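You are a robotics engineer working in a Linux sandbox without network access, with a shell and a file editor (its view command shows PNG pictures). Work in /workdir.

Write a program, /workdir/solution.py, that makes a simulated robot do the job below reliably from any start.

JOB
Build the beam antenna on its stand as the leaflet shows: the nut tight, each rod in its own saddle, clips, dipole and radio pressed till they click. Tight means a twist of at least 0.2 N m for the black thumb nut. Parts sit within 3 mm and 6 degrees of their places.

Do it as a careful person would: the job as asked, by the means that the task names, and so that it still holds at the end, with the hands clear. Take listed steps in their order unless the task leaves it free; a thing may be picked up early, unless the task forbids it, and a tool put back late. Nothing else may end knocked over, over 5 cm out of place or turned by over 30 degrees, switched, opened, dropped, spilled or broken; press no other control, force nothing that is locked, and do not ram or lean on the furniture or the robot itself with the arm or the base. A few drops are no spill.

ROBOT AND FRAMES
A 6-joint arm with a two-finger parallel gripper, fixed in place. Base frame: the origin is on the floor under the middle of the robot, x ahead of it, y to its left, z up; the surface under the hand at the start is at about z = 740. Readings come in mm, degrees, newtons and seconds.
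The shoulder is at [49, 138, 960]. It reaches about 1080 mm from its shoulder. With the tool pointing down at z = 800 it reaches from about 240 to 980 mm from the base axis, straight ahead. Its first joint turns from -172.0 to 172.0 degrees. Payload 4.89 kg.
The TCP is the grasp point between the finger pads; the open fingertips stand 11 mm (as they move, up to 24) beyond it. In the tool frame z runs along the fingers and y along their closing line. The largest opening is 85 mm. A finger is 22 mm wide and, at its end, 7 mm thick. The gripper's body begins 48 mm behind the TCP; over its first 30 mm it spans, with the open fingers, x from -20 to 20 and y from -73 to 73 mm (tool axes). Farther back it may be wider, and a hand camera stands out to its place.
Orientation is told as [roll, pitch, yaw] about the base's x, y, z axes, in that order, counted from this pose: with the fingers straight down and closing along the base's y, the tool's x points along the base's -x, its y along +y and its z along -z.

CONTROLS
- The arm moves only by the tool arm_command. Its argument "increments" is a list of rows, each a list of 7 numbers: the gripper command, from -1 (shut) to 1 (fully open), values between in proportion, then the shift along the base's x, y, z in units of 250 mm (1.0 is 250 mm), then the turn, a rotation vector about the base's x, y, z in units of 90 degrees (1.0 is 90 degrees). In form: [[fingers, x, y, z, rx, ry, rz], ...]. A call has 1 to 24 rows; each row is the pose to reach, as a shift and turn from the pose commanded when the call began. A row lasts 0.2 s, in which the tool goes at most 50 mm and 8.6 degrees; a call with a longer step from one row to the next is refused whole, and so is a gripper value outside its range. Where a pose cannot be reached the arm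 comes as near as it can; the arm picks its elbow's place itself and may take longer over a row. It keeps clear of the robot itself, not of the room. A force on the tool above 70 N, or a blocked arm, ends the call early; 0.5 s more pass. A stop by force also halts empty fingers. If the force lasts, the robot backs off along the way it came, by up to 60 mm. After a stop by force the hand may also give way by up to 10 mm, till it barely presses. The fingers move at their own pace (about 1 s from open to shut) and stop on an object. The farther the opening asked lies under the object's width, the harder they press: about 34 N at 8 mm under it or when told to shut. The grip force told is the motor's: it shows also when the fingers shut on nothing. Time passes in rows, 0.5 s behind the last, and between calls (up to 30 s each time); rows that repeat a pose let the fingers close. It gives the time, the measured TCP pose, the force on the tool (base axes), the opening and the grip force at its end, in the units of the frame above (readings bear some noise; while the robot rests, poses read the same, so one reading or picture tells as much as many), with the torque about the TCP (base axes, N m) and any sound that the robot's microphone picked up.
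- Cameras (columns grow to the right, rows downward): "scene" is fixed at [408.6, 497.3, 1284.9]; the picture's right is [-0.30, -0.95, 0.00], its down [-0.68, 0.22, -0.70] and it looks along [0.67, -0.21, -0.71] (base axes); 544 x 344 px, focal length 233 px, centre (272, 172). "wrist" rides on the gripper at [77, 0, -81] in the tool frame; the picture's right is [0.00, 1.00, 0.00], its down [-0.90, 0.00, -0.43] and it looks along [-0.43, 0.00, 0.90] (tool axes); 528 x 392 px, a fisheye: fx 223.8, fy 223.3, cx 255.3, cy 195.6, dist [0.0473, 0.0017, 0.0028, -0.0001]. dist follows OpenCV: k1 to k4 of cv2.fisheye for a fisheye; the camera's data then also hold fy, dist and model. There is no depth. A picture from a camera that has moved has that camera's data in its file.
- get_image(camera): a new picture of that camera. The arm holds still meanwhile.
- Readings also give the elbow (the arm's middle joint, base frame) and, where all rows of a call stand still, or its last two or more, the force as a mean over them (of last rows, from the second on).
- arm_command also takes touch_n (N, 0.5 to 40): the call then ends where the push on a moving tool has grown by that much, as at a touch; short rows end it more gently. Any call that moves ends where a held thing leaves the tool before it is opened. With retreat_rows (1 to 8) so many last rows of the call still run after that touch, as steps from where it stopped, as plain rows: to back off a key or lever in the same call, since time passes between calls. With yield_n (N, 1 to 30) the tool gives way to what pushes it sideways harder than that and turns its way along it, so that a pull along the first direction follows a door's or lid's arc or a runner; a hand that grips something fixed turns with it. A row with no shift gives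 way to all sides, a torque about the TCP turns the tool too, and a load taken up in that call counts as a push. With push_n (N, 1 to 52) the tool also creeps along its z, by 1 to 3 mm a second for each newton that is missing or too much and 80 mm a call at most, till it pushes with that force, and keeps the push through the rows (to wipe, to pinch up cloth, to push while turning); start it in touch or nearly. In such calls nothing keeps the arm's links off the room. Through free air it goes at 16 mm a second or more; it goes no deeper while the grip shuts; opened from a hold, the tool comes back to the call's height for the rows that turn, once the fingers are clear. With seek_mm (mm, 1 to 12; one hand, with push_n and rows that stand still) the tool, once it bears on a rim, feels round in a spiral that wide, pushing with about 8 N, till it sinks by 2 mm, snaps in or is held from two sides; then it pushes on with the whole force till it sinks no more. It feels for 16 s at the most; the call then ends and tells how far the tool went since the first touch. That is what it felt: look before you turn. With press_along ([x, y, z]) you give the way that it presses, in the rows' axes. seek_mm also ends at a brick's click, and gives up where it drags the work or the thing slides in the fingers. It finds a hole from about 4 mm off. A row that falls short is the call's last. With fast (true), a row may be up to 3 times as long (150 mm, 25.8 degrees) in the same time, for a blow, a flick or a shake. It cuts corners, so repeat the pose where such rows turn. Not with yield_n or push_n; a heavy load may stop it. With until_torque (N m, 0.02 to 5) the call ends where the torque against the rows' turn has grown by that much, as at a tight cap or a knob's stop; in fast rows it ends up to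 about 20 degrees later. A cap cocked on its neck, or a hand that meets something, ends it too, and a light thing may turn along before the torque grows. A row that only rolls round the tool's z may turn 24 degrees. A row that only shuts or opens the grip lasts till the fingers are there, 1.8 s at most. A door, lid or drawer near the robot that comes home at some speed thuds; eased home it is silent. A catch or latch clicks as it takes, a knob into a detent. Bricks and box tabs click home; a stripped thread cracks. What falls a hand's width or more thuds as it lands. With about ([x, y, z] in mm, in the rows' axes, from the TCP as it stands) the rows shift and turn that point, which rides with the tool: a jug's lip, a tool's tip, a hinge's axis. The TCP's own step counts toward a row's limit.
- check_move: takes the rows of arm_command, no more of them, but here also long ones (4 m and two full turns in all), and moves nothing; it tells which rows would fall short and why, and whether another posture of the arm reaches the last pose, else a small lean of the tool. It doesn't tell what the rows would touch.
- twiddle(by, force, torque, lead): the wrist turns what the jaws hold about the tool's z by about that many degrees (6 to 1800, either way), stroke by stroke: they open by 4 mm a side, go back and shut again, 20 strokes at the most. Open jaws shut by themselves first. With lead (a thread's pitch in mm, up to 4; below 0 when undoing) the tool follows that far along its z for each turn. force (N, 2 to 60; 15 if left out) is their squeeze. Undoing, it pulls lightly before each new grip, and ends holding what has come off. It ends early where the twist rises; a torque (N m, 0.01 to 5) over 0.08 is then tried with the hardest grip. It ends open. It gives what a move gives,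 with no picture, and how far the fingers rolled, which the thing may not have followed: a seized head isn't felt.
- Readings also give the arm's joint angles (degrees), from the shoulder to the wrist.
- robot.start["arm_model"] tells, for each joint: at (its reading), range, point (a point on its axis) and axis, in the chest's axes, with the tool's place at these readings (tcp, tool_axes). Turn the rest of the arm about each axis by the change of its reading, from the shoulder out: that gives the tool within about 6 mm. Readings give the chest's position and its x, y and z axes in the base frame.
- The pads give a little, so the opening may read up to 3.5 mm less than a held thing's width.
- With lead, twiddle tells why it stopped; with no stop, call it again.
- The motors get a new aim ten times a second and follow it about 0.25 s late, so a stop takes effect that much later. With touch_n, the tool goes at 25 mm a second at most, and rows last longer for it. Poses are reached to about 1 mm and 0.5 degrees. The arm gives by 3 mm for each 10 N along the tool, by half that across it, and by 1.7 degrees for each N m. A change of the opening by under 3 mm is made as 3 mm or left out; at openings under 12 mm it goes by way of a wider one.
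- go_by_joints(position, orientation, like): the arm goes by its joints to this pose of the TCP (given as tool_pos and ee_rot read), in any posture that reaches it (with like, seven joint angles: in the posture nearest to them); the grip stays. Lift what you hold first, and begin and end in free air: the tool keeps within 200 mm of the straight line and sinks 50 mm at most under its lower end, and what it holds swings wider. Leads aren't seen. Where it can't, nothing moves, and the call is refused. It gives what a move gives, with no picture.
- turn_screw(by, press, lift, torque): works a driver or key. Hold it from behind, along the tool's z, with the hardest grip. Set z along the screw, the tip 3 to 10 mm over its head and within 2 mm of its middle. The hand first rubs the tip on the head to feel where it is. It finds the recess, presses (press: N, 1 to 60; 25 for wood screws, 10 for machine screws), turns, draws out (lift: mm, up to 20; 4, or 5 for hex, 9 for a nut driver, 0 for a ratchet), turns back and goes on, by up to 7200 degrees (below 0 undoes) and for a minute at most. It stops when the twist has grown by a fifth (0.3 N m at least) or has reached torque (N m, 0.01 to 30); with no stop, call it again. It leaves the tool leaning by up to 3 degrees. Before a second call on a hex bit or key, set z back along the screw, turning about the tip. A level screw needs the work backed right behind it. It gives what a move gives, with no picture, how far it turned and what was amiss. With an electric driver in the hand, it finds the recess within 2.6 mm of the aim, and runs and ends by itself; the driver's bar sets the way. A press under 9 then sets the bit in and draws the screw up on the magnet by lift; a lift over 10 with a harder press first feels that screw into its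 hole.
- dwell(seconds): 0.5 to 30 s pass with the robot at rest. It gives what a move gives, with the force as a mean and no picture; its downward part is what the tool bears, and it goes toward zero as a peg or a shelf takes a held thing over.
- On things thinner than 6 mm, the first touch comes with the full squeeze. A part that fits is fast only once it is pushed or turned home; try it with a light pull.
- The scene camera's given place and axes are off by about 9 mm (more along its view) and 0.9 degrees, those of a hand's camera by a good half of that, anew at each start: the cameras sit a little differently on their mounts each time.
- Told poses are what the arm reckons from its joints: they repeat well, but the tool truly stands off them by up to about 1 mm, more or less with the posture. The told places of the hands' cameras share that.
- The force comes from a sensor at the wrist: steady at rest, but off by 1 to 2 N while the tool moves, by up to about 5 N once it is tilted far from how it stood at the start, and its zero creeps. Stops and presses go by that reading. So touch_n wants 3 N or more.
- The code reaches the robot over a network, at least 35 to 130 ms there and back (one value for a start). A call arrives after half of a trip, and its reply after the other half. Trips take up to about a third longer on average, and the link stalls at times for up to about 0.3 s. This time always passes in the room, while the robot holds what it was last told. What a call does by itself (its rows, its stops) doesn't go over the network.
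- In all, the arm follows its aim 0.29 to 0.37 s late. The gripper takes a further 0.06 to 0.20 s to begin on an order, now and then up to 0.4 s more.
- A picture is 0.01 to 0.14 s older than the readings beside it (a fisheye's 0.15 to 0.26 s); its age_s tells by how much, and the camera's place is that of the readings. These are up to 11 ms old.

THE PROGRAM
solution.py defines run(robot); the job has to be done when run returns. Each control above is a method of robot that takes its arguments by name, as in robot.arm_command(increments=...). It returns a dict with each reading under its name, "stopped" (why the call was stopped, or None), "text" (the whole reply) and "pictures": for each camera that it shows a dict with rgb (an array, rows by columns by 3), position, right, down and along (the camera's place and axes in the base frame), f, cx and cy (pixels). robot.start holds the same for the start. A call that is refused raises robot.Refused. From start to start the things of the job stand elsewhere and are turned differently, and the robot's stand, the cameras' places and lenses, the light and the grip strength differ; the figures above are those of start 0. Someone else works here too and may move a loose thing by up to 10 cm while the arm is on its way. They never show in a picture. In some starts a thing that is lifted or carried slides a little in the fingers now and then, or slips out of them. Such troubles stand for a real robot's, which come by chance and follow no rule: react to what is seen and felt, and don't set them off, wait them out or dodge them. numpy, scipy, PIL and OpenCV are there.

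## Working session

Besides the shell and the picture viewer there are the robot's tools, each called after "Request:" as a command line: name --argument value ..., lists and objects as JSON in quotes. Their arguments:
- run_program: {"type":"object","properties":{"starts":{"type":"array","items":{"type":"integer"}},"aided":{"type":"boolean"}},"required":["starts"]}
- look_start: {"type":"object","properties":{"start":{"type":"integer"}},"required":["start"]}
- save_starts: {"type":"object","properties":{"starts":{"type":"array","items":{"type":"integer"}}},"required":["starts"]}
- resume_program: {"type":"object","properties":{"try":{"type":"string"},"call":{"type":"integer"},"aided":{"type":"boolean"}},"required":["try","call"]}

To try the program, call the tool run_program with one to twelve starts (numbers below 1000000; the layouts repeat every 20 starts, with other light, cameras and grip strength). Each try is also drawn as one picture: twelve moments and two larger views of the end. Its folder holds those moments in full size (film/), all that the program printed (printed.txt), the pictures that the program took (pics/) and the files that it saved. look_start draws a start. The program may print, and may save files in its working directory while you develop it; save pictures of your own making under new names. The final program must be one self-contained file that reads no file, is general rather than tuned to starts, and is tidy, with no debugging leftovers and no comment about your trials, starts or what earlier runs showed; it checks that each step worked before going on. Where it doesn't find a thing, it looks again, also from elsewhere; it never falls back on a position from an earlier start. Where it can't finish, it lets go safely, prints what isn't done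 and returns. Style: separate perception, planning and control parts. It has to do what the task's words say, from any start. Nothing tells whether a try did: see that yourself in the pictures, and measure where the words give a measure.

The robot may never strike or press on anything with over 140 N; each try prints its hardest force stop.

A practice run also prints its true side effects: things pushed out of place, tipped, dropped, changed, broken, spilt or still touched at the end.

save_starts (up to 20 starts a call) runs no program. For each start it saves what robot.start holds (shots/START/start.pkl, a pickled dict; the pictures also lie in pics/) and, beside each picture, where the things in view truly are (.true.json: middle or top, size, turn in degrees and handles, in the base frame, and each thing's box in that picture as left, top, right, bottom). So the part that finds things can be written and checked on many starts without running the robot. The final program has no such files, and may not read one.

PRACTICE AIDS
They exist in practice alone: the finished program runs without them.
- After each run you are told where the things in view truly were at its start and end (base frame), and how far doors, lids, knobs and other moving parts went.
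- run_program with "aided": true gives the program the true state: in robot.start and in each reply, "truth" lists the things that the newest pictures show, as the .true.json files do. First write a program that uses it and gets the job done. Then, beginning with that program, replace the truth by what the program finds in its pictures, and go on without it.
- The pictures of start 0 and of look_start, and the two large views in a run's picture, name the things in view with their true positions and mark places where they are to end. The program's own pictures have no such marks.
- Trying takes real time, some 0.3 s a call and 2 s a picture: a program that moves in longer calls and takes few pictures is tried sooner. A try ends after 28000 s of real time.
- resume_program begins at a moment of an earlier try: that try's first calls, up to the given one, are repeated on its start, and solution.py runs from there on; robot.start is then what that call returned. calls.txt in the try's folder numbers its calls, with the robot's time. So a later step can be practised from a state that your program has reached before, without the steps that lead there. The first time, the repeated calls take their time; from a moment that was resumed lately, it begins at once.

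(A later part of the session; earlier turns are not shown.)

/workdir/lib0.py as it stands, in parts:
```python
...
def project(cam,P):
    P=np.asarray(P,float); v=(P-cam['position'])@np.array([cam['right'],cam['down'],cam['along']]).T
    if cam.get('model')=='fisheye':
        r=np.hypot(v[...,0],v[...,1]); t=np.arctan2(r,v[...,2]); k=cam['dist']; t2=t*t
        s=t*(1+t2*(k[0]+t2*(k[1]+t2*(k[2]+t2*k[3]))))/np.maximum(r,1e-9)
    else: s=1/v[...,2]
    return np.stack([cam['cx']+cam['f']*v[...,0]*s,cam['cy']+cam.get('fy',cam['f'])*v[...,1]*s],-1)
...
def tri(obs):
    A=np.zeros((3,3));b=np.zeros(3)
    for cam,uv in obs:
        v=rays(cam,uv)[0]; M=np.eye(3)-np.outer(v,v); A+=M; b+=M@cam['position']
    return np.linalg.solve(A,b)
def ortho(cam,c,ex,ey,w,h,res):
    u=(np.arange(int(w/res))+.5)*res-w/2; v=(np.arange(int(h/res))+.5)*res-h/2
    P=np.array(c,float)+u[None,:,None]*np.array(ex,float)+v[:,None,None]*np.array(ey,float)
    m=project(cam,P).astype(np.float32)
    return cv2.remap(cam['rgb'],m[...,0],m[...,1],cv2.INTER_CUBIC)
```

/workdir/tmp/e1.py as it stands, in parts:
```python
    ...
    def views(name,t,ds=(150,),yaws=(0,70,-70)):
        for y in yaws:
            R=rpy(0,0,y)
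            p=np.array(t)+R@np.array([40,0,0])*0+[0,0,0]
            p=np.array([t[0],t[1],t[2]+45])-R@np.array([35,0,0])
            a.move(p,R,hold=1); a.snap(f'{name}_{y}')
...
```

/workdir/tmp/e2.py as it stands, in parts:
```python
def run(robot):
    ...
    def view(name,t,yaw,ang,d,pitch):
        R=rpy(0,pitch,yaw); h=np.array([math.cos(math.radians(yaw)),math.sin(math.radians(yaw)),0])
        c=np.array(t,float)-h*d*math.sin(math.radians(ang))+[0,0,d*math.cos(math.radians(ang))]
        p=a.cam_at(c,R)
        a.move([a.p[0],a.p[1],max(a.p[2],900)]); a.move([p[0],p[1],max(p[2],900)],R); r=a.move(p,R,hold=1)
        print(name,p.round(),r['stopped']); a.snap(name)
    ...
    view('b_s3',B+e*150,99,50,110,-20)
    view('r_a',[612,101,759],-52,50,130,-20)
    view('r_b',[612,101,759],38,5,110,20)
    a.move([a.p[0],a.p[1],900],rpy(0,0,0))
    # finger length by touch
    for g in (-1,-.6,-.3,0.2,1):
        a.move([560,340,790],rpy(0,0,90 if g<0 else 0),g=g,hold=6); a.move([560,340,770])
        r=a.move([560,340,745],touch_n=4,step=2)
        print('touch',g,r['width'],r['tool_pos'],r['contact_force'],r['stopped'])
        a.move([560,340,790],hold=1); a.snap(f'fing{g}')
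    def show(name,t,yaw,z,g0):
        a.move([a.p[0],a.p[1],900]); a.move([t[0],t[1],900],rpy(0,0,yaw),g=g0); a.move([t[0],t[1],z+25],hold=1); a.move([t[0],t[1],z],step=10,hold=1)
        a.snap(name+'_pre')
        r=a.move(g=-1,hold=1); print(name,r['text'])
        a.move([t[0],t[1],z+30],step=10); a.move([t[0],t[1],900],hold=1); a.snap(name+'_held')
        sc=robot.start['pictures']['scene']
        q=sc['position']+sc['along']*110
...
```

View /workdir/tmp/a.png

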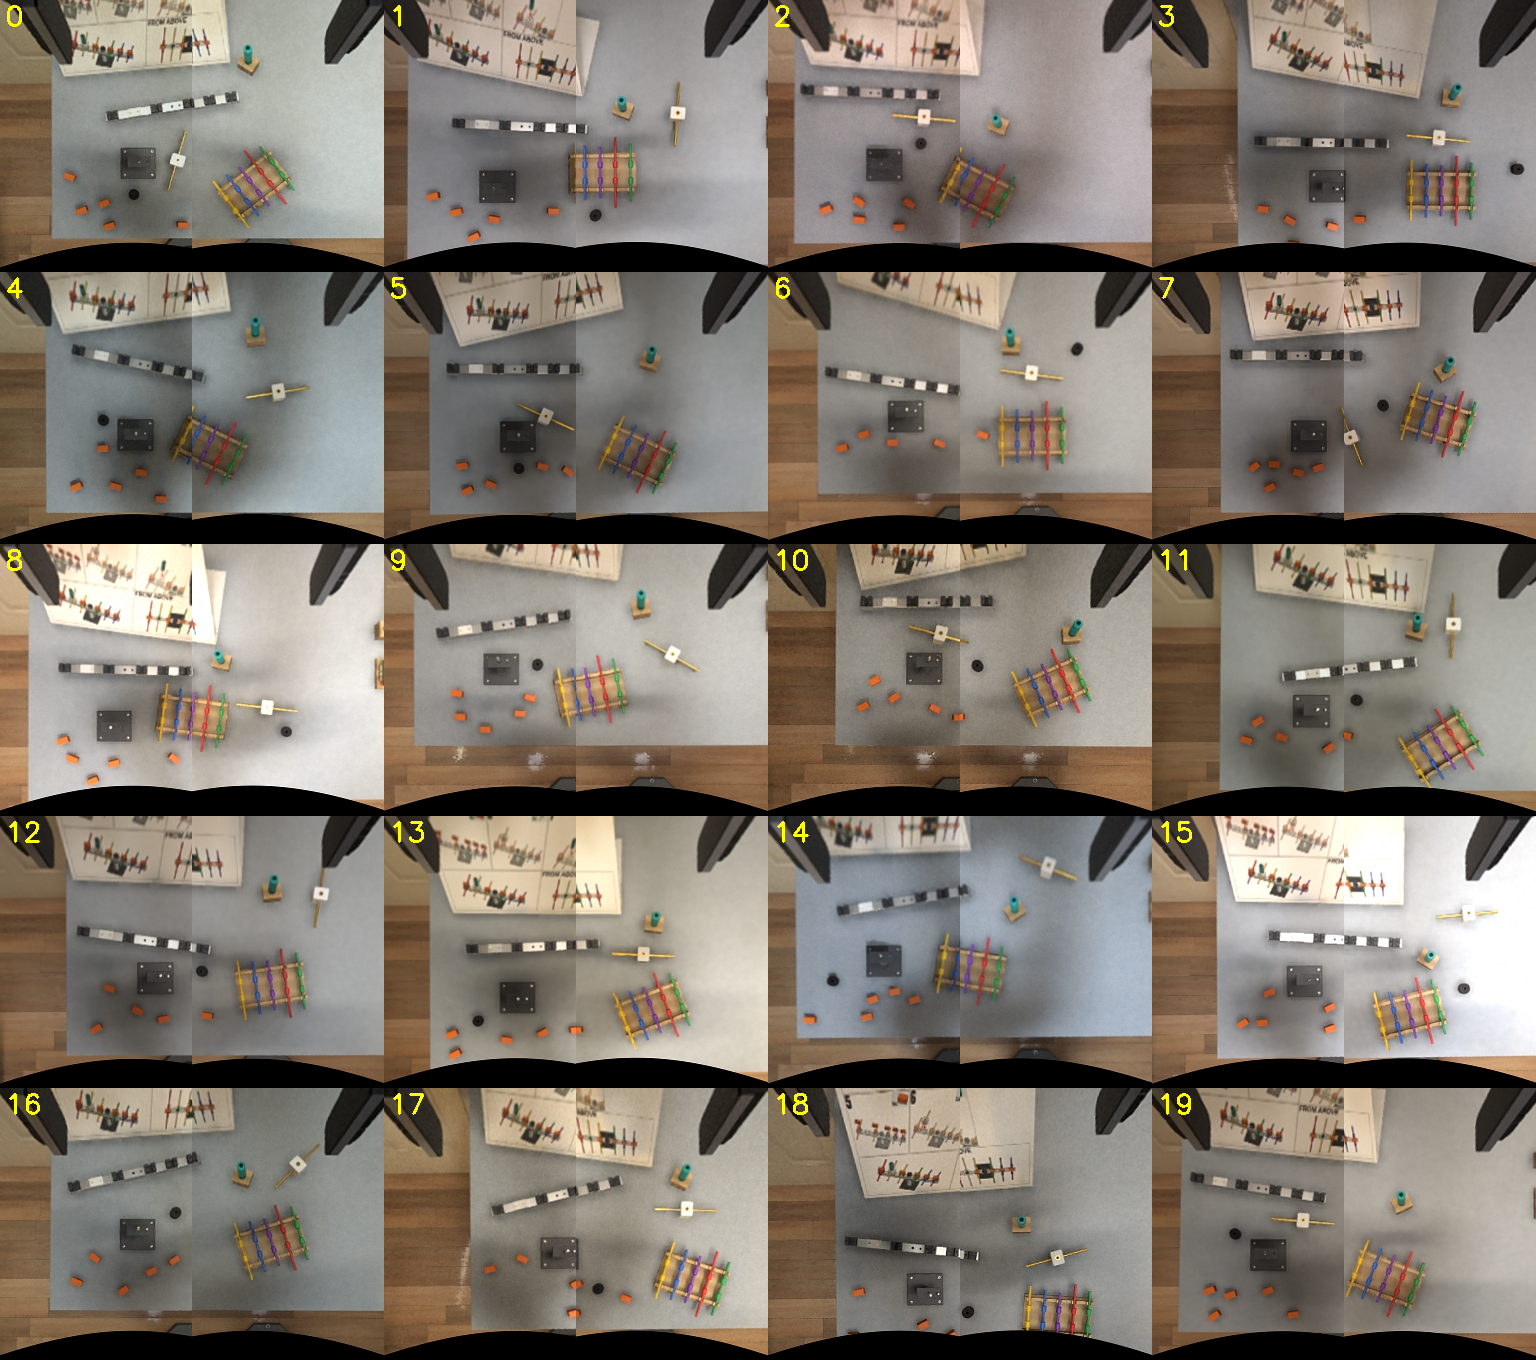

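```bash
cd /workdir; mkdir -p src
python3 - <<'E'
import pickle,numpy as np,cv2
from lib0 import *
from scipy.optimize import least_squares
from scipy.spatial.transform import Rotation as Rot
D='runs/004_start0/'
L=lambda n,D=D: pickle.load(open(D+n+'.pkl','rb'))['pictures']['wrist']
def m(i,x,y): return [130+(x-520*(i%3)+.5)/2-.5,60+(y-480*(i//3)+.5)/2-.5]
# screws: order (-x,-y),(-x,+y),(+x,-y),(+x,+y), stud top, pin top
obs={'s_a':(0,{0:(146,38),1:(387,39),4:(270,292),5:(192,250)}),
's_b':(1,{1:(689,77)[0:2],0:(689,77)}),}
obs={'s_a':(0,{0:(146,38),1:(387,39),4:(270,291),5:(192,249)}),
's_b':(1,{2:(689,77),0:(883,77),3:(712,222),1:(854,222),4:(791,329),5:(792,248)}),
's_c':(2,{1:(1136,28),3:(1347,20),0:(1177,192),2:(1331,190),4:(1233,294)}),
's_d':(3,{0:(177,626),1:(346,626),2:(179,767),3:(343,768),4:(268,713),5:(203,710)}),
's_e':(4,{2:(712,660),0:(857,660),3:(716,822),1:(852,821),4:(792,783),5:(791,709)}),
's_g':(5,{3:(1206,658),2:(1358,729),1:(1153,786),0:(1296,852),4:(1233,804),5:(1294,818)})}
C={n:L(n) for n in obs}
def corr(c,x):
    c=dict(c); R=np.array([c['right'],c['down'],c['along']]).T
    c['position']=c['position']+R@x[:3]; R=R@Rot.from_rotvec(x[3:6],degrees=True).as_matrix()
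    c['right'],c['down'],c['along']=R.T; return c
P0=np.array([tri([(C[n],m(i,*o[k])) for n,(i,o) in obs.items() if k in o]) for k in range(6)])
def res(x):
    P=x[6:].reshape(-1,3)
    return np.concatenate([project(corr(C[n],x),P[k])-m(i,*o[k]) for n,(i,o) in obs.items() for k in o])
r=least_squares(res,np.r_[np.zeros(6),P0.ravel()],loss='soft_l1',f_scale=.5)
print(r.x[:6].round(2),r.x[6:].reshape(-1,3).round(2),np.std(r.fun))
np.save('tmp/cal0.npy',r.x[:6])
print(np.sqrt(np.diag(np.linalg.inv(r.jac.T@r.jac)))[:6]*.3)
E
```

```text
[  3.8    1.95 -13.24   0.06   0.23   0.41] [[638.8  354.42 747.12]
 [638.85 425.88 747.49]
 [700.36 354.13 747.13]
 [700.55 425.76 747.02]
 [669.9  389.91 816.65]
 [669.75 370.58 803.69]] 0.35028458697429027
[0.20976875 0.37110565 2.00729017 0.12363173 0.08051585 0.11142992]
```

```bash
cd /workdir; cat > src/10_geometry.py <<'E'
# ----------------------------------------------------------------------------
# Geometry: rigid poses are 4x4 matrices; lengths in mm, angles in degrees.
# ----------------------------------------------------------------------------

UP = np.array([0.0, 0.0, 1.0])


def turn(x=0.0, y=0.0, z=0.0):
    """The pose that turns by the rotation vector (x, y, z)."""
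    pose = np.eye(4)
    pose[:3, :3] = cv2.Rodrigues(np.radians([x, y, z]))[0]
    return pose


def shift(x=0.0, y=0.0, z=0.0):
    pose = np.eye(4)
    pose[:3, 3] = x, y, z
    return pose


def twist(step):
    """The pose of a 6-vector: a shift, then a rotation vector."""
    return shift(*step[:3]) @ turn(*step[3:])


def untwist(pose):
    return np.r_[pose[:3, 3], Rotation.from_matrix(pose[:3, :3]).as_rotvec(degrees=True)]


def inverse(pose):
    result = np.eye(4)
    result[:3, :3] = pose[:3, :3].T
    result[:3, 3] = -pose[:3, :3].T @ pose[:3, 3]
    return result


def apply(pose, points):
    return np.asarray(points, float) @ pose[:3, :3].T + pose[:3, 3]


def upright(x, y, z, yaw=0.0):
    return shift(x, y, z) @ turn(z=yaw)


def yaw_of(pose):
    return math.degrees(math.atan2(pose[1, 0], pose[0, 0]))


def wrap(angle, period=360.0):
    return (angle + period / 2) % period - period / 2


def unit(vectors):
    vectors = np.asarray(vectors, float)
    return vectors / np.maximum(np.linalg.norm(vectors, axis=-1, keepdims=True), 1e-9)


def distance(a, b):
    return float(np.linalg.norm(a[:3, 3] - b[:3, 3]))


def angle_between(a, b):
    return math.degrees(math.acos(np.clip(np.dot(unit(a), unit(b)), -1.0, 1.0)))


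class Solid:
    """A prism along its own z with a rounded rectangle for its section.

    `look` names the colour by which its outline is found in pictures;
    without one it only hides things and stands in the way.
    """

    def __init__(self, pose, half, radius=0.0, look=None):
        self.pose, self.half = pose, np.asarray(half, float)
        self.radius, self.look = radius, look

    def moved(self, pose):
        return Solid(pose @ self.pose, self.half, self.radius, self.look)

    def gap(self, points):
        """Signed distance of points from the surface."""
        local = np.abs((points - self.pose[:3, 3]) @ self.pose[:3, :3]) - self.half
        flat = local[..., :2] + self.radius
        side = (np.linalg.norm(np.maximum(flat, 0), axis=-1)
                + np.minimum(flat.max(-1), 0) - self.radius)
        cap = local[..., 2]
        return (np.hypot(np.maximum(side, 0), np.maximum(cap, 0))
                + np.minimum(np.maximum(side, cap), 0))

    def blocks(self, eye, points, grow=0.0):
        """Which of the sight lines from eye to points pass through it."""
        start = (eye - self.pose[:3, 3]) @ self.pose[:3, :3]
        way = (points - eye) @ self.pose[:3, :3]
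        way = np.where(np.abs(way) < 1e-9, 1e-9, way)
        half = self.half + grow
        if half.min() <= 0:
            return np.zeros(len(points), bool)
        one, other = (-half - start) / way, (half - start) / way
        enter = np.maximum(np.minimum(one, other).max(1), 0.0)
        leave = np.minimum(np.maximum(one, other).min(1), 1.0)
        if self.radius > 0:
            reach = np.linalg.norm(self.half[:2] - self.radius) + self.radius + grow
            a = (way[:, :2] ** 2).sum(1)
            b = way[:, :2] @ start[:2]
            root = b * b - a * (start[:2] @ start[:2] - reach ** 2)
            span = np.sqrt(np.maximum(root, 0))
            enter, leave = np.maximum(enter, (-b - span) / a), np.minimum(leave, (-b + span) / a)
        return enter < leave

    def section(self, step):
        """Points round the section, with their outward normals."""
        core = self.half[:2] - self.radius
        points, normals = [], []
        for quarter, signs in enumerate(((1, 1), (-1, 1), (-1, -1), (1, -1))):
            normal = np.array([(1, 0), (0, 1), (-1, 0), (0, -1)][quarter], float)
            along = np.array([-normal[1], normal[0]])
            length = abs(along @ core)
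            for share in spaced(2 * length, step):
                points.append(normal * self.half[:2] + along * length * (2 * share - 1))
                normals.append(normal)
            for share in spaced(self.radius * math.pi / 2, step):
                angle = (quarter + share) * math.pi / 2
                normals.append(np.array([math.cos(angle), math.sin(angle)]))
                points.append(core * signs + self.radius * normals[-1])
        return np.reshape(points, (-1, 2)), np.reshape(normals, (-1, 2))

    def skin(self, step):
        """Points spread over the surface."""
        ring = self.section(step)[0]
        corner = self.half[:2] - 0.3 * self.radius
        ring = np.vstack([ring, corner * [(1, 1), (-1, 1), (-1, -1), (1, -1)]])
        levels = np.linspace(-self.half[2], self.half[2], 2 + int(2 * self.half[2] / step))
        points = [np.c_[ring, np.full(len(ring), z)] for z in levels]
        for scale in spaced(self.half[:2].min(), step):
            points += [np.c_[ring * scale, np.full(len(ring), z)] for z in levels[[0, -1]]]
        return apply(self.pose, np.vstack(points))

    def contour(self, eye, step):
        """Its outline as seen from eye: points, tangents and outward directions."""
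        eye = (eye - self.pose[:3, 3]) @ self.pose[:3, :3]
        ring, normals = self.section(step)
        facing = ((eye[:2] - ring) * normals).sum(1) > 0
        points, tangents, outs = [], [], []
        for cap in (1, -1):
            on = facing != (cap * eye[2] > self.half[2])
            zero = np.zeros(on.sum())
            points.append(np.c_[ring[on], zero + cap * self.half[2]])
            tangents.append(np.c_[-normals[on, 1], normals[on, 0], zero])
            outs.append(np.c_[normals[on], zero + cap])
        levels = self.half[2] * (2 * spaced(2 * self.half[2], step) - 1)
        for signs in np.array(((1, 1), (-1, 1), (-1, -1), (1, -1))):
            centre = (self.half[:2] - self.radius) * signs
            sight = eye[:2] - centre
            spread = math.acos(min(self.radius / max(np.linalg.norm(sight), 1e-9), 1.0))
            for angle in math.atan2(sight[1], sight[0]) + np.array([-spread, spread]):
                normal = np.array([math.cos(angle), math.sin(angle)])
                if spread > 0 and (normal * signs > 0).all():
                    foot = np.tile(centre + self.radius * normal, (len(levels), 1))
                    points.append(np.c_[foot, levels])
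                    tangents.append(np.tile(UP, (len(levels), 1)))
                    outs.append(np.tile(np.r_[normal, 0.0], (len(levels), 1)))
        axes = self.pose[:3, :3].T
        return apply(self.pose, np.vstack(points)), np.vstack(tangents) @ axes, np.vstack(outs) @ axes


def spaced(length, step):
    """Shares of a length that stand about a step apart."""
    count = int(round(length / step))
    return (np.arange(count) + 0.5) / max(count, 1)


def block(x, y, z, radius=0.0, look=None):
    """A box from its ranges along x, y and z."""
    low, high = np.sort([x, y, z], axis=1).T
    return Solid(shift(*(low + high) / 2), (high - low) / 2, radius, look)


def post(x, y, z, radius, look=None):
    """An upright cylinder at (x, y) over the range z."""
    return block((x - radius, x + radius), (y - radius, y + radius), z, radius, look)


def bar(y, z, radius, look=None):
    """A cylinder that lies along y, over the range y, at height z."""
    return post(0, 0, y, radius, look).moved(shift(z=z) @ turn(x=-90))


def placed(solids, pose):
    return [solid.moved(pose) for solid in solids]


E
cat > src/00_head.py <<'E'
"""Builds the beam antenna on its stand, as the leaflet shows."""

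import math
from dataclasses import dataclass

import cv2
import numpy as np
from scipy import ndimage
from scipy.spatial.transform import Rotation

E
python3 - <<'E'
import pickle,numpy as np,cv2
from lib0 import *
from scipy.spatial.transform import Rotation as Rot
x=np.load('tmp/cal0.npy')
def corr(c,x=x):
    c=dict(c); R=np.array([c['right'],c['down'],c['along']]).T
    c['position']=c['position']+R@x[:3]; R=R@Rot.from_rotvec(x[3:6],degrees=True).as_matrix()
    c['right'],c['down'],c['along']=R.T; return c
L=lambda n,r=4: corr(pickle.load(open(f'runs/00{r}_start0/'+n+'.pkl','rb'))['pictures']['wrist'])
def grid(im,res,g=.6):
    im=(255*(im/255)**g).astype(np.uint8)[:,:,::-1].copy(); h,w=im.shape[:2]
    for i in range(-40,41):
        for j in range(-40,41):
            u,v=int(w/2+i*5/res),int(h/2+j*5/res)
            if 0<=u<w and 0<=v<h: cv2.circle(im,(u,v),2 if i%2==0 and j%2==0 else 1,(0,0,255) if i==0 or j==0 else (0,255,0),-1)
    return im
S=[669.7,390,0]
a=[grid(ortho(L('s_a'),[669.7,390,790],[0,-1,0],[0,0,-1],100,100,.16),.16),
grid(ortho(L('s_a'),[669.7-13,390,790],[0,-1,0],[0,0,-1],100,100,.16),.16),
grid(ortho(L('s_b'),[669.7,390,794],[0,-1,0],[-1,0,0],100,100,.16),.16)]
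cv2.imwrite('tmp/a.png',np.hstack(a))
E
```

```text
(no output)
```

View /workdir/tmp/a.png

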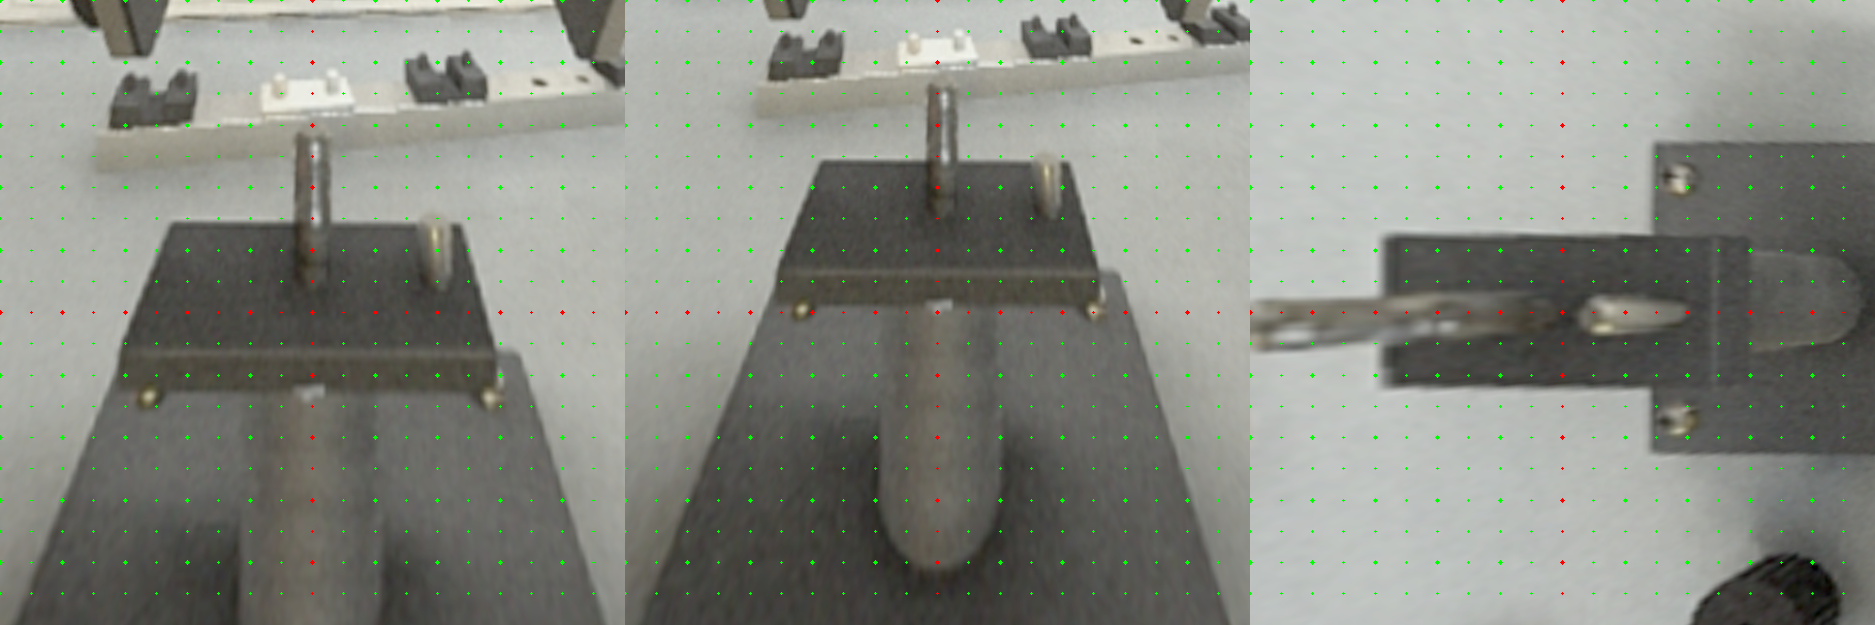

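```bash
cd /workdir; cat > src/30_camera.py <<'E'
# ----------------------------------------------------------------------------
# Perception: the hand camera and the fitting of shapes to its pictures.
# ----------------------------------------------------------------------------

class Mount:
    """Where the hand camera sits: as the robot tells it, and the fitted correction."""

    def __init__(self, told=None):
        self.told = told
        self.error = np.zeros(6)


def told_camera_pose(picture):
    pose = shift(*picture["position"])
    axes = np.array([picture["right"], picture["down"], picture["along"]], float).T
    left, _, right = np.linalg.svd(axes)
    pose[:3, :3] = left @ right
    return pose


class View:
    """One picture of the hand camera, with the hand as it stood."""

    def __init__(self, picture, mount, tool, opening):
        self.rgb = np.asarray(picture["rgb"], np.float32)
        self.mount, self.tool, self.opening = mount, tool, opening
        self.told = told_camera_pose(picture)
        self.focal = np.array([picture["f"], picture.get("fy", picture["f"])], float)
        self.centre = np.array([picture["cx"], picture["cy"]], float)
        self.lens = np.r_[1.0, picture["dist"]][::-1]
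        self.covers = placed(hand_solids(opening, with_camera=False), tool)
        self.white = self._white()

    def _white(self):
        """The colour of the grey bench, scaled to a mean of one."""
        rows, columns = self.rgb.shape[:2]
        pixels = self.rgb[rows // 6:rows // 2 + 30:3, columns // 5:-columns // 5:3].reshape(-1, 3)
        level = pixels.mean(1)
        tint = pixels / np.maximum(level, 1.0)[:, None]
        grey = (level > 45) & (level < 235) & (tint[:, 0] - tint[:, 2] < 0.22) & (np.ptp(tint, axis=1) < 0.4)
        return np.median(tint[grey], axis=0) if grey.sum() > 200 else np.ones(3, np.float32)

    def camera(self, error=None):
        return self.told @ twist(self.mount.error if error is None else error)

    @property
    def eye(self):
        return self.camera()[:3, 3]

    def project(self, points, error=None):
        camera = self.camera(error)
        local = (points - camera[:3, 3]) @ camera[:3, :3]
        off = np.maximum(np.hypot(local[..., 0], local[..., 1]), 1e-9)
        angle = np.arctan2(off, local[..., 2])
        scale = angle * np.polyval(self.lens, angle ** 2) / off
        return self.centre + self.focal * local[..., :2] * scale[..., None]

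    def ray(self, pixels):
        flat = (np.asarray(pixels, float) - self.centre) / self.focal
        bent = np.maximum(np.linalg.norm(flat, axis=-1, keepdims=True), 1e-9)
        angle = bent
        for _ in range(8):
            angle = bent / np.polyval(self.lens, angle ** 2)
        local = np.concatenate([flat * np.sin(angle) / bent, np.cos(angle)], axis=-1)
        return local @ self.camera()[:3, :3].T

    def framed(self, pixels, margin=6):
        rows, columns = self.rgb.shape[:2]
        inside = (pixels > margin).all(-1) & (pixels < np.array([columns, rows]) - margin).all(-1)
        return inside & (np.linalg.norm(pixels - self.centre, axis=-1) < 1.08 * self.focal[0])

    def shows(self, points, others=(), margin=1.5):
        """Which points lie in the picture with neither the hand nor other solids before them."""
        seen = self.framed(self.project(points))
        for solid in [*self.covers, *others]:
            seen &= ~solid.blocks(self.eye, points, margin)
        return seen

    def sample(self, pixels, smooth=cv2.INTER_CUBIC):
        """White-balanced colours at a 2-D array of pixel positions."""
        pixels = pixels.astype(np.float32)
        return cv2.remap(self.rgb, pixels[..., 0], pixels[..., 1], smooth,
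                         borderMode=cv2.BORDER_REPLICATE) / self.white


# Across the outline of a thing, this mix of red, green and blue falls outwards.
EDGE_MIX = {
    "dark": (-0.3, -0.5, -0.2),
    "orange": (1.0, -0.5, -0.5),
    "red": (1.0, -0.8, -0.2),
    "yellow": (0.4, 0.6, -1.0),
    "green": (-0.8, 1.0, -0.2),
    "blue": (-0.7, -0.3, 1.0),
    "purple": (0.3, -1.0, 0.7),
    "teal": (-1.0, 0.5, 0.5),
    "brass": (0.6, 0.4, -1.0),
    "plain": (0.3, 0.5, 0.2),
}
EDGE_STEP = 0.5


class Outline:
    """A shape's visible outline in one view, and the edges found across it."""

    def __init__(self, view, solids, pose, reach, others=()):
        self.view = view
        self.points, tangents, outs, self.looks = self._visible(solids, pose, others)
        self.count = len(self.points)
        if not self.count:
            return
        world = apply(pose, self.points)
        self.pixels = view.project(world)
        along = unit(view.project(world + 0.2 * tangents @ pose[:3, :3].T) - self.pixels)
        normals = np.c_[-along[:, 1], along[:, 0]]
        outward = view.project(world + 0.2 * outs @ pose[:3, :3].T) - self.pixels
        self.normals = normals * np.where((normals * outward).sum(1) < 0, -1, 1)[:, None]
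        self._scan(along, reach)

    def _visible(self, solids, pose, others):
        eye = apply(inverse(pose), self.view.eye)
        step = max(1.2, np.linalg.norm(eye) / 110)
        pieces = [(solid.look, *solid.contour(eye, step)) for solid in solids if solid.look]
        looks = np.concatenate([[piece[0]] * len(piece[1]) for piece in pieces])
        points, tangents, outs = (np.vstack([piece[k] for piece in pieces]) for k in (1, 2, 3))
        sight = unit(points - eye)
        aside = unit(np.cross(sight, tangents))
        aside *= np.sign((aside * outs).sum(1))[:, None]
        beside = points + 0.6 * step * aside
        seen = self.view.shows(apply(pose, points), others)
        seen &= np.linalg.norm(np.cross(sight, tangents), axis=1) > 0.3
        for solid in solids:
            seen &= ~solid.blocks(eye, points - 0.8 * sight, -0.2)
            alike = looks == solid.look
            seen[alike] &= ~solid.blocks(eye, (beside + 150 * sight)[alike])
        return points[seen], tangents[seen], outs[seen], looks[seen]

    def _scan(self, along, reach):
        """Measures how steeply each point's colour falls along its normal."""
        self.offsets = np.arange(-reach - 3, reach + 3 + EDGE_STEP / 2, EDGE_STEP)
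        line = self.pixels[:, None] + self.offsets[None, :, None] * self.normals[:, None]
        colours = sum(self.view.sample(line + side * along[:, None]) for side in (-0.8, 0, 0.8)) / 3
        signal = np.einsum("nkc,nc->nk", colours, np.array([EDGE_MIX[look] for look in self.looks]))
        fall = -ndimage.gaussian_filter1d(signal, 0.7 / EDGE_STEP, axis=1, order=1, mode="nearest")
        plain = self.looks == "plain"
        fall[plain] = np.abs(fall[plain])
        level = ndimage.uniform_filter1d(colours.mean(2), 7, axis=1, mode="nearest")
        self.fall = fall / EDGE_STEP
        self.strength = np.clip(self.fall / (0.09 * level + 3.0), 0, None)

    def support(self, moves):
        """How well edges bear out the outline when its points move so far along their normals."""
        index = np.rint((moves - self.offsets[0]) / EDGE_STEP).astype(int)
        found = np.tanh(self.strength)[np.arange(self.count), np.clip(index, 0, len(self.offsets) - 1)]
        return (found * (index >= 0) * (index < len(self.offsets))).sum(-1)

    def edges(self, reach):
        """For each point, the offset of the best edge within reach and how sure it is."""
        left, middle, right = self.fall[:, :-2], self.fall[:, 1:-1], self.fall[:, 2:]
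        offsets, strength = self.offsets[1:-1], self.strength[:, 1:-1]
        peak = (middle >= left) & (middle > right) & (np.abs(offsets) <= reach)
        best = np.argmax(peak * strength * np.exp(-(offsets / reach) ** 2), axis=1)
        pick = np.arange(self.count), best
        bend = np.minimum(left[pick] - 2 * middle[pick] + right[pick], -1e-6)
        found = offsets[best] + EDGE_STEP * np.clip(0.5 * (left[pick] - right[pick]) / bend, -1, 1)
        return found, peak[pick] * np.clip((strength[pick] - 0.3) / 0.7, 0, 1)

    def across(self, pose, error=None):
        """How far another pose or mount error moves the points along their normals."""
        return ((self.view.project(apply(pose, self.points), error) - self.pixels) * self.normals).sum(1)

    def slopes(self, pose):
        return np.stack([self.across(pose @ twist(0.05 * axis)) for axis in np.eye(6)], 1) / 0.05

    def mount_slopes(self, pose):
        error = self.view.mount.error
        return np.stack([self.across(pose, error + 0.05 * axis) for axis in np.eye(6)], 1) / 0.05


@dataclass
class Fit:
    pose: np.ndarray
    share: float
    count: int

    def good(self, share=0.5, count=15):
        return self.share >= share and self.count >= count


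def edge_weights(found, sure, tolerance):
    return sure / (1 + (found / tolerance) ** 2) ** 2


def search_pose(views, solids, pose, spans, others=()):
    """Tries a grid of poses; spans gives the half range of each of the six freedoms."""
    outlines = [o for o in (Outline(view, solids, pose, 14, others) for view in views) if o.count]
    if not outlines:
        return pose
    slopes = [outline.slopes(pose) for outline in outlines]
    pixels_per_unit = np.maximum(np.percentile(np.abs(np.vstack(slopes)), 90, axis=0), 1e-3)
    axes = [np.linspace(-span, span, 1 + 2 * min(math.ceil(span * rate), 8))
            for span, rate in zip(spans, pixels_per_unit)]
    steps = np.stack(np.meshgrid(*axes, indexing="ij"), -1).reshape(-1, 6)
    scores = sum(outline.support(steps @ slope.T) for outline, slope in zip(outlines, slopes))
    return pose @ twist(steps[np.argmax(scores)])


def refine_pose(views, solids, pose, freedom, others=(), anchor=None):
    """Fits a shape to the edges; freedom is the spread allowed about the anchor's six axes."""
    anchor = pose if anchor is None else anchor
    stiffness = 1 / np.maximum(freedom, 1e-3) ** 2
    share, count = 0.0, 0
    for reach in (3.0, 2.5, 2.0, 1.5, 1.5):
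        outlines = [o for o in (Outline(view, solids, pose, reach, others) for view in views) if o.count]
        if not outlines:
            return Fit(pose, 0.0, 0)
        found, sure = np.hstack([outline.edges(reach) for outline in outlines])
        slopes = np.vstack([outline.slopes(pose) for outline in outlines])
        slopes = np.c_[slopes, np.ones(len(slopes))]
        prior, off = np.r_[stiffness, 1 / 0.3 ** 2], np.r_[untwist(inverse(anchor) @ pose), 0.0]
        step = np.zeros(7)
        for _ in range(4):
            weights = edge_weights(found - slopes @ step, sure, reach / 2) / 0.7 ** 2
            step = np.linalg.solve((slopes.T * weights) @ slopes + np.diag(prior),
                                   (slopes.T * weights) @ found - prior * off)
        pose = pose @ twist(step[:6])
        share, count = float(np.mean(sure * (np.abs(found - slopes @ step) < 0.9))), len(found)
    return Fit(pose, share, count)


E
cat > src/20_shapes.py <<'E'
def finger_length(opening):
    return 11.0 + math.sqrt(57.0 ** 2 - (opening / 2 - 3.0) ** 2) * 0.85 - 0.85 * math.sqrt(57.0 ** 2 - 39.5 ** 2)

def hand_solids(opening, with_camera=True):
    tip, inner = finger_length(opening), opening / 2
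    solids = []
    for side in (1, -1):
        solids += [block((-11, 11), (side * inner, side * (inner + 7.5)), (tip - 38, tip)),
                   block((-8, 8), (side * (inner + 7), side * (inner + 16)), (tip - 18, tip - 6)),
                   block((-14, 14), (side * (inner + 5), side * (inner + 29)), (tip - 55, tip - 18)),
                   block((-20, 20), (side * min(inner + 4, 12), side * max(inner + 31, 62)), (-48, tip - 38))]
    solids += [block((-20, 20), (-73, 73), (-78, -48)), post(0, 0, (-260, -74), 40)]
    return solids
E
cat > dev.py <<'E'
import pickle,sys,glob,os
for f in sorted(glob.glob('/workdir/src/[0-9]*.py')): exec(compile(open(f).read(),f,'exec'))
R0=np.diag([-1.,1,-1])
def tp(r):
    T=shift(*r['tool_pos']); T[:3,:3]=Rotation.from_euler('xyz',r['ee_rot'],degrees=True).as_matrix()@R0; return T
def overlay(view,items,scale=3,box=None,gam=.6,edges=True):
    im=(255*np.clip(view.rgb/255,0,1)**gam).astype(np.uint8)[:,:,::-1]
    outs=[Outline(view,s,p,2) for s,p in items]; outs=[o for o in outs if o.count]
    if box is None:
        px=np.vstack([o.pixels for o in outs]) if outs else np.array([[100,100],[400,300]]); lo=np.maximum(px.min(0)-10,0).astype(int); hi=(px.max(0)+10).astype(int); box=(*lo,*hi)
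    im=cv2.resize(im[box[1]:box[3],box[0]:box[2]],None,fx=scale,fy=scale,interpolation=cv2.INTER_CUBIC)
    for o in outs:
        f,s=o.edges(1.5)
        for p,ff,ss in zip(o.pixels,f,s):
            q=((p-box[:2]+.5)*scale-.5)
            cv2.circle(im,(int(round(q[0])),int(round(q[1]))),1,(0,255,0) if ss>.5 and abs(ff)<.9 else (0,0,255),-1)
    return im
def tile(ims,width=1700,name='/workdir/tmp/a.png'):
    rows=[];row=[];w=0
    for im in ims:
        if row and w+im.shape[1]>width: rows.append(row);row=[];w=0
        row.append(im);w+=im.shape[1]+3
    rows.append(row); out=np.zeros((sum(max(i.shape[0] for i in r)+3 for r in rows),max(sum(i.shape[1]+3 for i in r) for r in rows),3),np.uint8); y=0
    for r in rows:
        x=0
        for im in r: out[y:y+im.shape[0],x:x+im.shape[1]]=im; x+=im.shape[1]+3
        y+=max(i.shape[0] for i in r)+3
    cv2.imwrite(name,out)
def fitdims(views,build,dims,free,pose,freedom,mount=False,iters=8):
    dims=dict(dims)
    for it in range(iters):
        reach=3 if it<3 else 1.5
        A=[];F=[];S=[]
        sol=build(dims)
        for v in views:
            o=Outline(v,sol,pose,reach)
            if not o.count: continue
            f,s=o.edges(reach)
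            own=np.argmin([np.abs(x.gap(o.points))+(0 if x.look else 9)+(o.looks!=x.look)*5 for x in sol],0)
            cols=[];base=o.points.copy()
            for k in free:
                d2=dict(dims);d2[k]+=.05;s2=build(d2);P=base.copy()
                for i,(a,b) in enumerate(zip(sol,s2)):
                    m=own==i
                    if m.any(): P[m]=apply(b.pose,apply(inverse(a.pose),base[m])*(b.half+1e-9)/(a.half+1e-9))
                o.points=P; cols.append(o.across(pose)/.05); o.points=base
            A.append(np.c_[o.slopes(pose),o.mount_slopes(pose),np.ones(o.count),np.array(cols).T.reshape(o.count,-1)]);F.append(f);S.append(s)
        A=np.vstack(A);F=np.hstack(F);S=np.hstack(S)
        pr=1/np.r_[np.maximum(freedom,1e-3),[10 if mount else 1e-3]*6,.3,[2]*len(free)]**2; st=np.zeros(A.shape[1])
        for _ in range(5):
            w=edge_weights(F-A@st,S,reach/2)/.5**2; H=(A.T*w)@A+np.diag(pr); st=np.linalg.solve(H,(A.T*w)@F)
        pose=pose@twist(st[:6]); views[0].mount.error=views[0].mount.error+st[6:12]
        for k,x in zip(free,st[13:]): dims[k]+=x
    sd=np.sqrt(np.diag(np.linalg.inv(H))); r=(F-A@st)[S>.5]
    print('pose',untwist(pose).round(2),'mount',views[0].mount.error.round(2),sd[6:12].round(2) if mount else '','bias %.2f'%st[12],'mad %.2f'%np.median(abs(r)),len(r),len(F))
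    print('  ',' '.join(f'{k}={dims[k]:.2f}({s:.2f})' for k,s in zip(free,sd[13:])))
    return dims,pose
E
cat > tmp/d1.py <<'E'
exec(open('/workdir/dev.py').read())
np.set_printoptions(suppress=True,linewidth=200)
st=pickle.load(open('shots/0/start.pkl','rb'))
M=Mount(inverse(tp(st))@told_camera_pose(st['pictures']['wrist'])); M.error=np.load('tmp/cal0.npy')
def V(n,r=4,w=85):
    p=pickle.load(open(f'runs/00{r}_start0/{n}.pkl','rb'))['pictures']['wrist']
    return View(p,M,told_camera_pose(p)@inverse(M.told),w)
E
cat > tmp/d2.py <<'E'
exec(open('/workdir/tmp/d1.py').read())
vs=[V(n) for n in 's_a s_b s_c s_d s_e s_f s_g'.split()]+[V(n,3) for n in 'stand_0 stand_70 stand_-70 dip_0 dip_70 nut_0'.split()]
def stand(d): return [block((-d['a'],d['a']),(-d['b'],d['b']),(d['z0'],d['t']),2,'dark'),post(0,0,(5,51),10),block((-d['c'],d['c']),(-d['e'],d['e']),(d['h0'],d['h']),0,'dark'),post(0,0,(56,d['sh']),d['sr'],'dark'),post(20,0,(56,64),2.5)]
d=dict(a=45,b=40,t=5,z0=0,c=26,e=12,h=56,h0=51,sh=78,sr=2.5)
d,p=fitdims(vs,stand,d,'a b t c e h h0 sh sr'.split(),upright(669.7,390,740,-90),[5,5,5,0,0,5],True)
np.save('tmp/cal1.npy',M.error)
tile([overlay(v,[(stand(d),p)],2.5) for v in vs[:9]])
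E
python3 tmp/d2.py
```

```text
pose [669.96 389.9  742.42  -0.     0.   -90.  ] mount [  3.96   1.76 -10.23   0.     0.18   0.28] [0.05 0.16 0.08 0.04 0.02 0.02] bias 0.31 mad 0.15 2517 2538
   a=44.62(0.08) b=39.64(0.07) t=2.97(0.14) c=25.69(0.07) e=11.69(0.06) h=52.88(0.11) h0=49.89(0.79) sh=75.89(0.14) sr=2.66(0.06)
```

View /workdir/tmp/a.png

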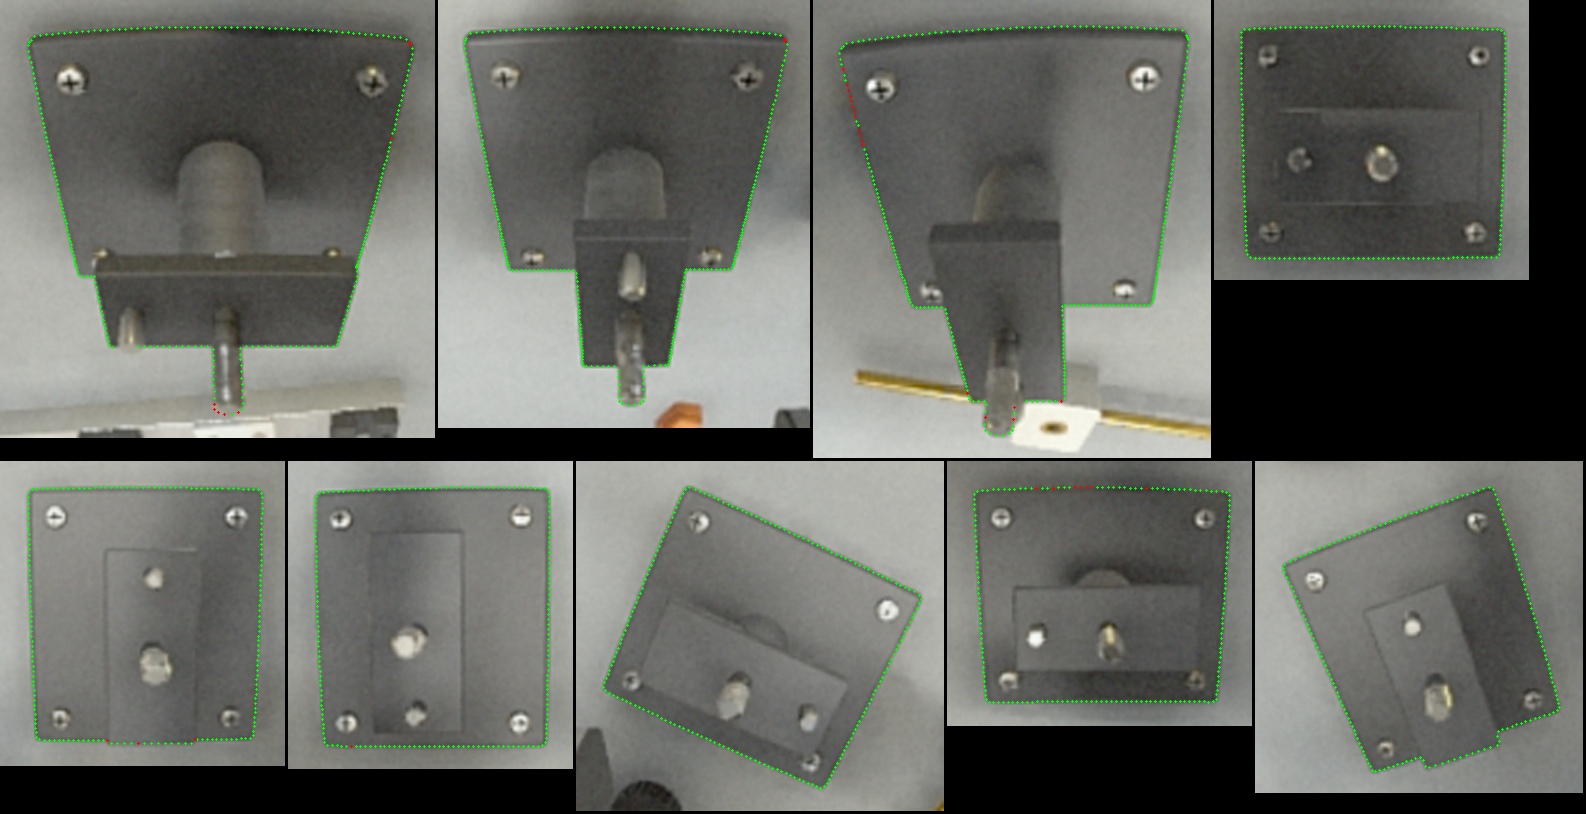

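```bash
cd /workdir; cat > tmp/d3.py <<'E'
exec(open('/workdir/tmp/d1.py').read())
M.error=np.load('tmp/cal1.npy')
vs=[V(n) for n in 's_a s_b s_c s_d s_e s_f s_g'.split()]+[V(n,3) for n in 'stand_0 stand_70 stand_-70 dip_0 dip_70 nut_0'.split()]
def stand(d): return [block((-d['a'],d['a']),(-d['b'],d['b']),(d['z0'],d['t']),2,'dark'),post(0,0,(5,51),10),block((-d['c'],d['c']),(-d['e'],d['e']),(d['h0'],d['h']),0,'dark'),post(0,0,(56,d['sh']),d['sr'],'dark'),post(20,0,(56,64),2.5)]
d=dict(a=45,b=40,t=5,z0=0,c=26,e=12,h=56,h0=51,sh=78,sr=2.5)
fitdims(vs,stand,d,'a b t c e h sh sr'.split(),upright(669.7,390,741,-90),[5,5,0,0,0,5],True)
fitdims(vs[3:],stand,d,'a b t'.split(),upright(669.7,390,740,-90),[5,5,0,0,0,5],True)
fitdims(vs,stand,d,'a b t c e h sh sr'.split(),upright(669.7,390,740,-90),[5,5,0,0,0,5],True)
np.save('tmp/cal2.npy',M.error)
ims=[]
for g,w in ((-1,0),(-0.6,16.9),(-0.3,29.9),(0.2,50.7),(1,85.3)):
    v=V(f'fing{g}',4,w); H=hand_solids(w); v.covers=[]
    for s in H: s.look='dark'
    ims.append(overlay(v,[(H,v.tool)],2.5,(120,200,390,392) if w>40 else (170,200,340,392),.45))
tile(ims)
E
python3 tmp/d3.py
```

```text
pose [669.97 389.95 741.    -0.    -0.   -90.01] mount [  3.98   0.41 -10.24  -0.35   0.18   0.29] [0.05 0.13 0.09 0.03 0.02 0.02] bias 0.64 mad 0.15 2504 2532
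   a=44.27(0.07) b=39.32(0.07) t=4.22(0.11) c=25.54(0.06) e=11.54(0.05) h=53.50(0.10) sh=76.47(0.14) sr=2.49(0.06)
pose [670.04 389.91 740.    -0.     0.   -90.04] mount [  4.29   1.92 -10.     0.04   0.09   0.29] [0.21 0.21 0.12 0.06 0.06 0.03] bias -0.28 mad 0.15 1698 1706
   a=44.95(0.08) b=40.02(0.08) t=5.92(0.21)
pose [669.96 389.99 740.    -0.    -0.   -90.01] mount [  4.    -0.67 -10.38  -0.63   0.18   0.29] [0.06 0.14 0.1  0.04 0.02 0.02] bias 0.96 mad 0.16 2455 2526
   a=43.99(0.08) b=39.05(0.08) t=5.00(0.12) c=25.44(0.07) e=11.39(0.06) h=53.79(0.11) sh=76.80(0.15) sr=2.33(0.06)
```

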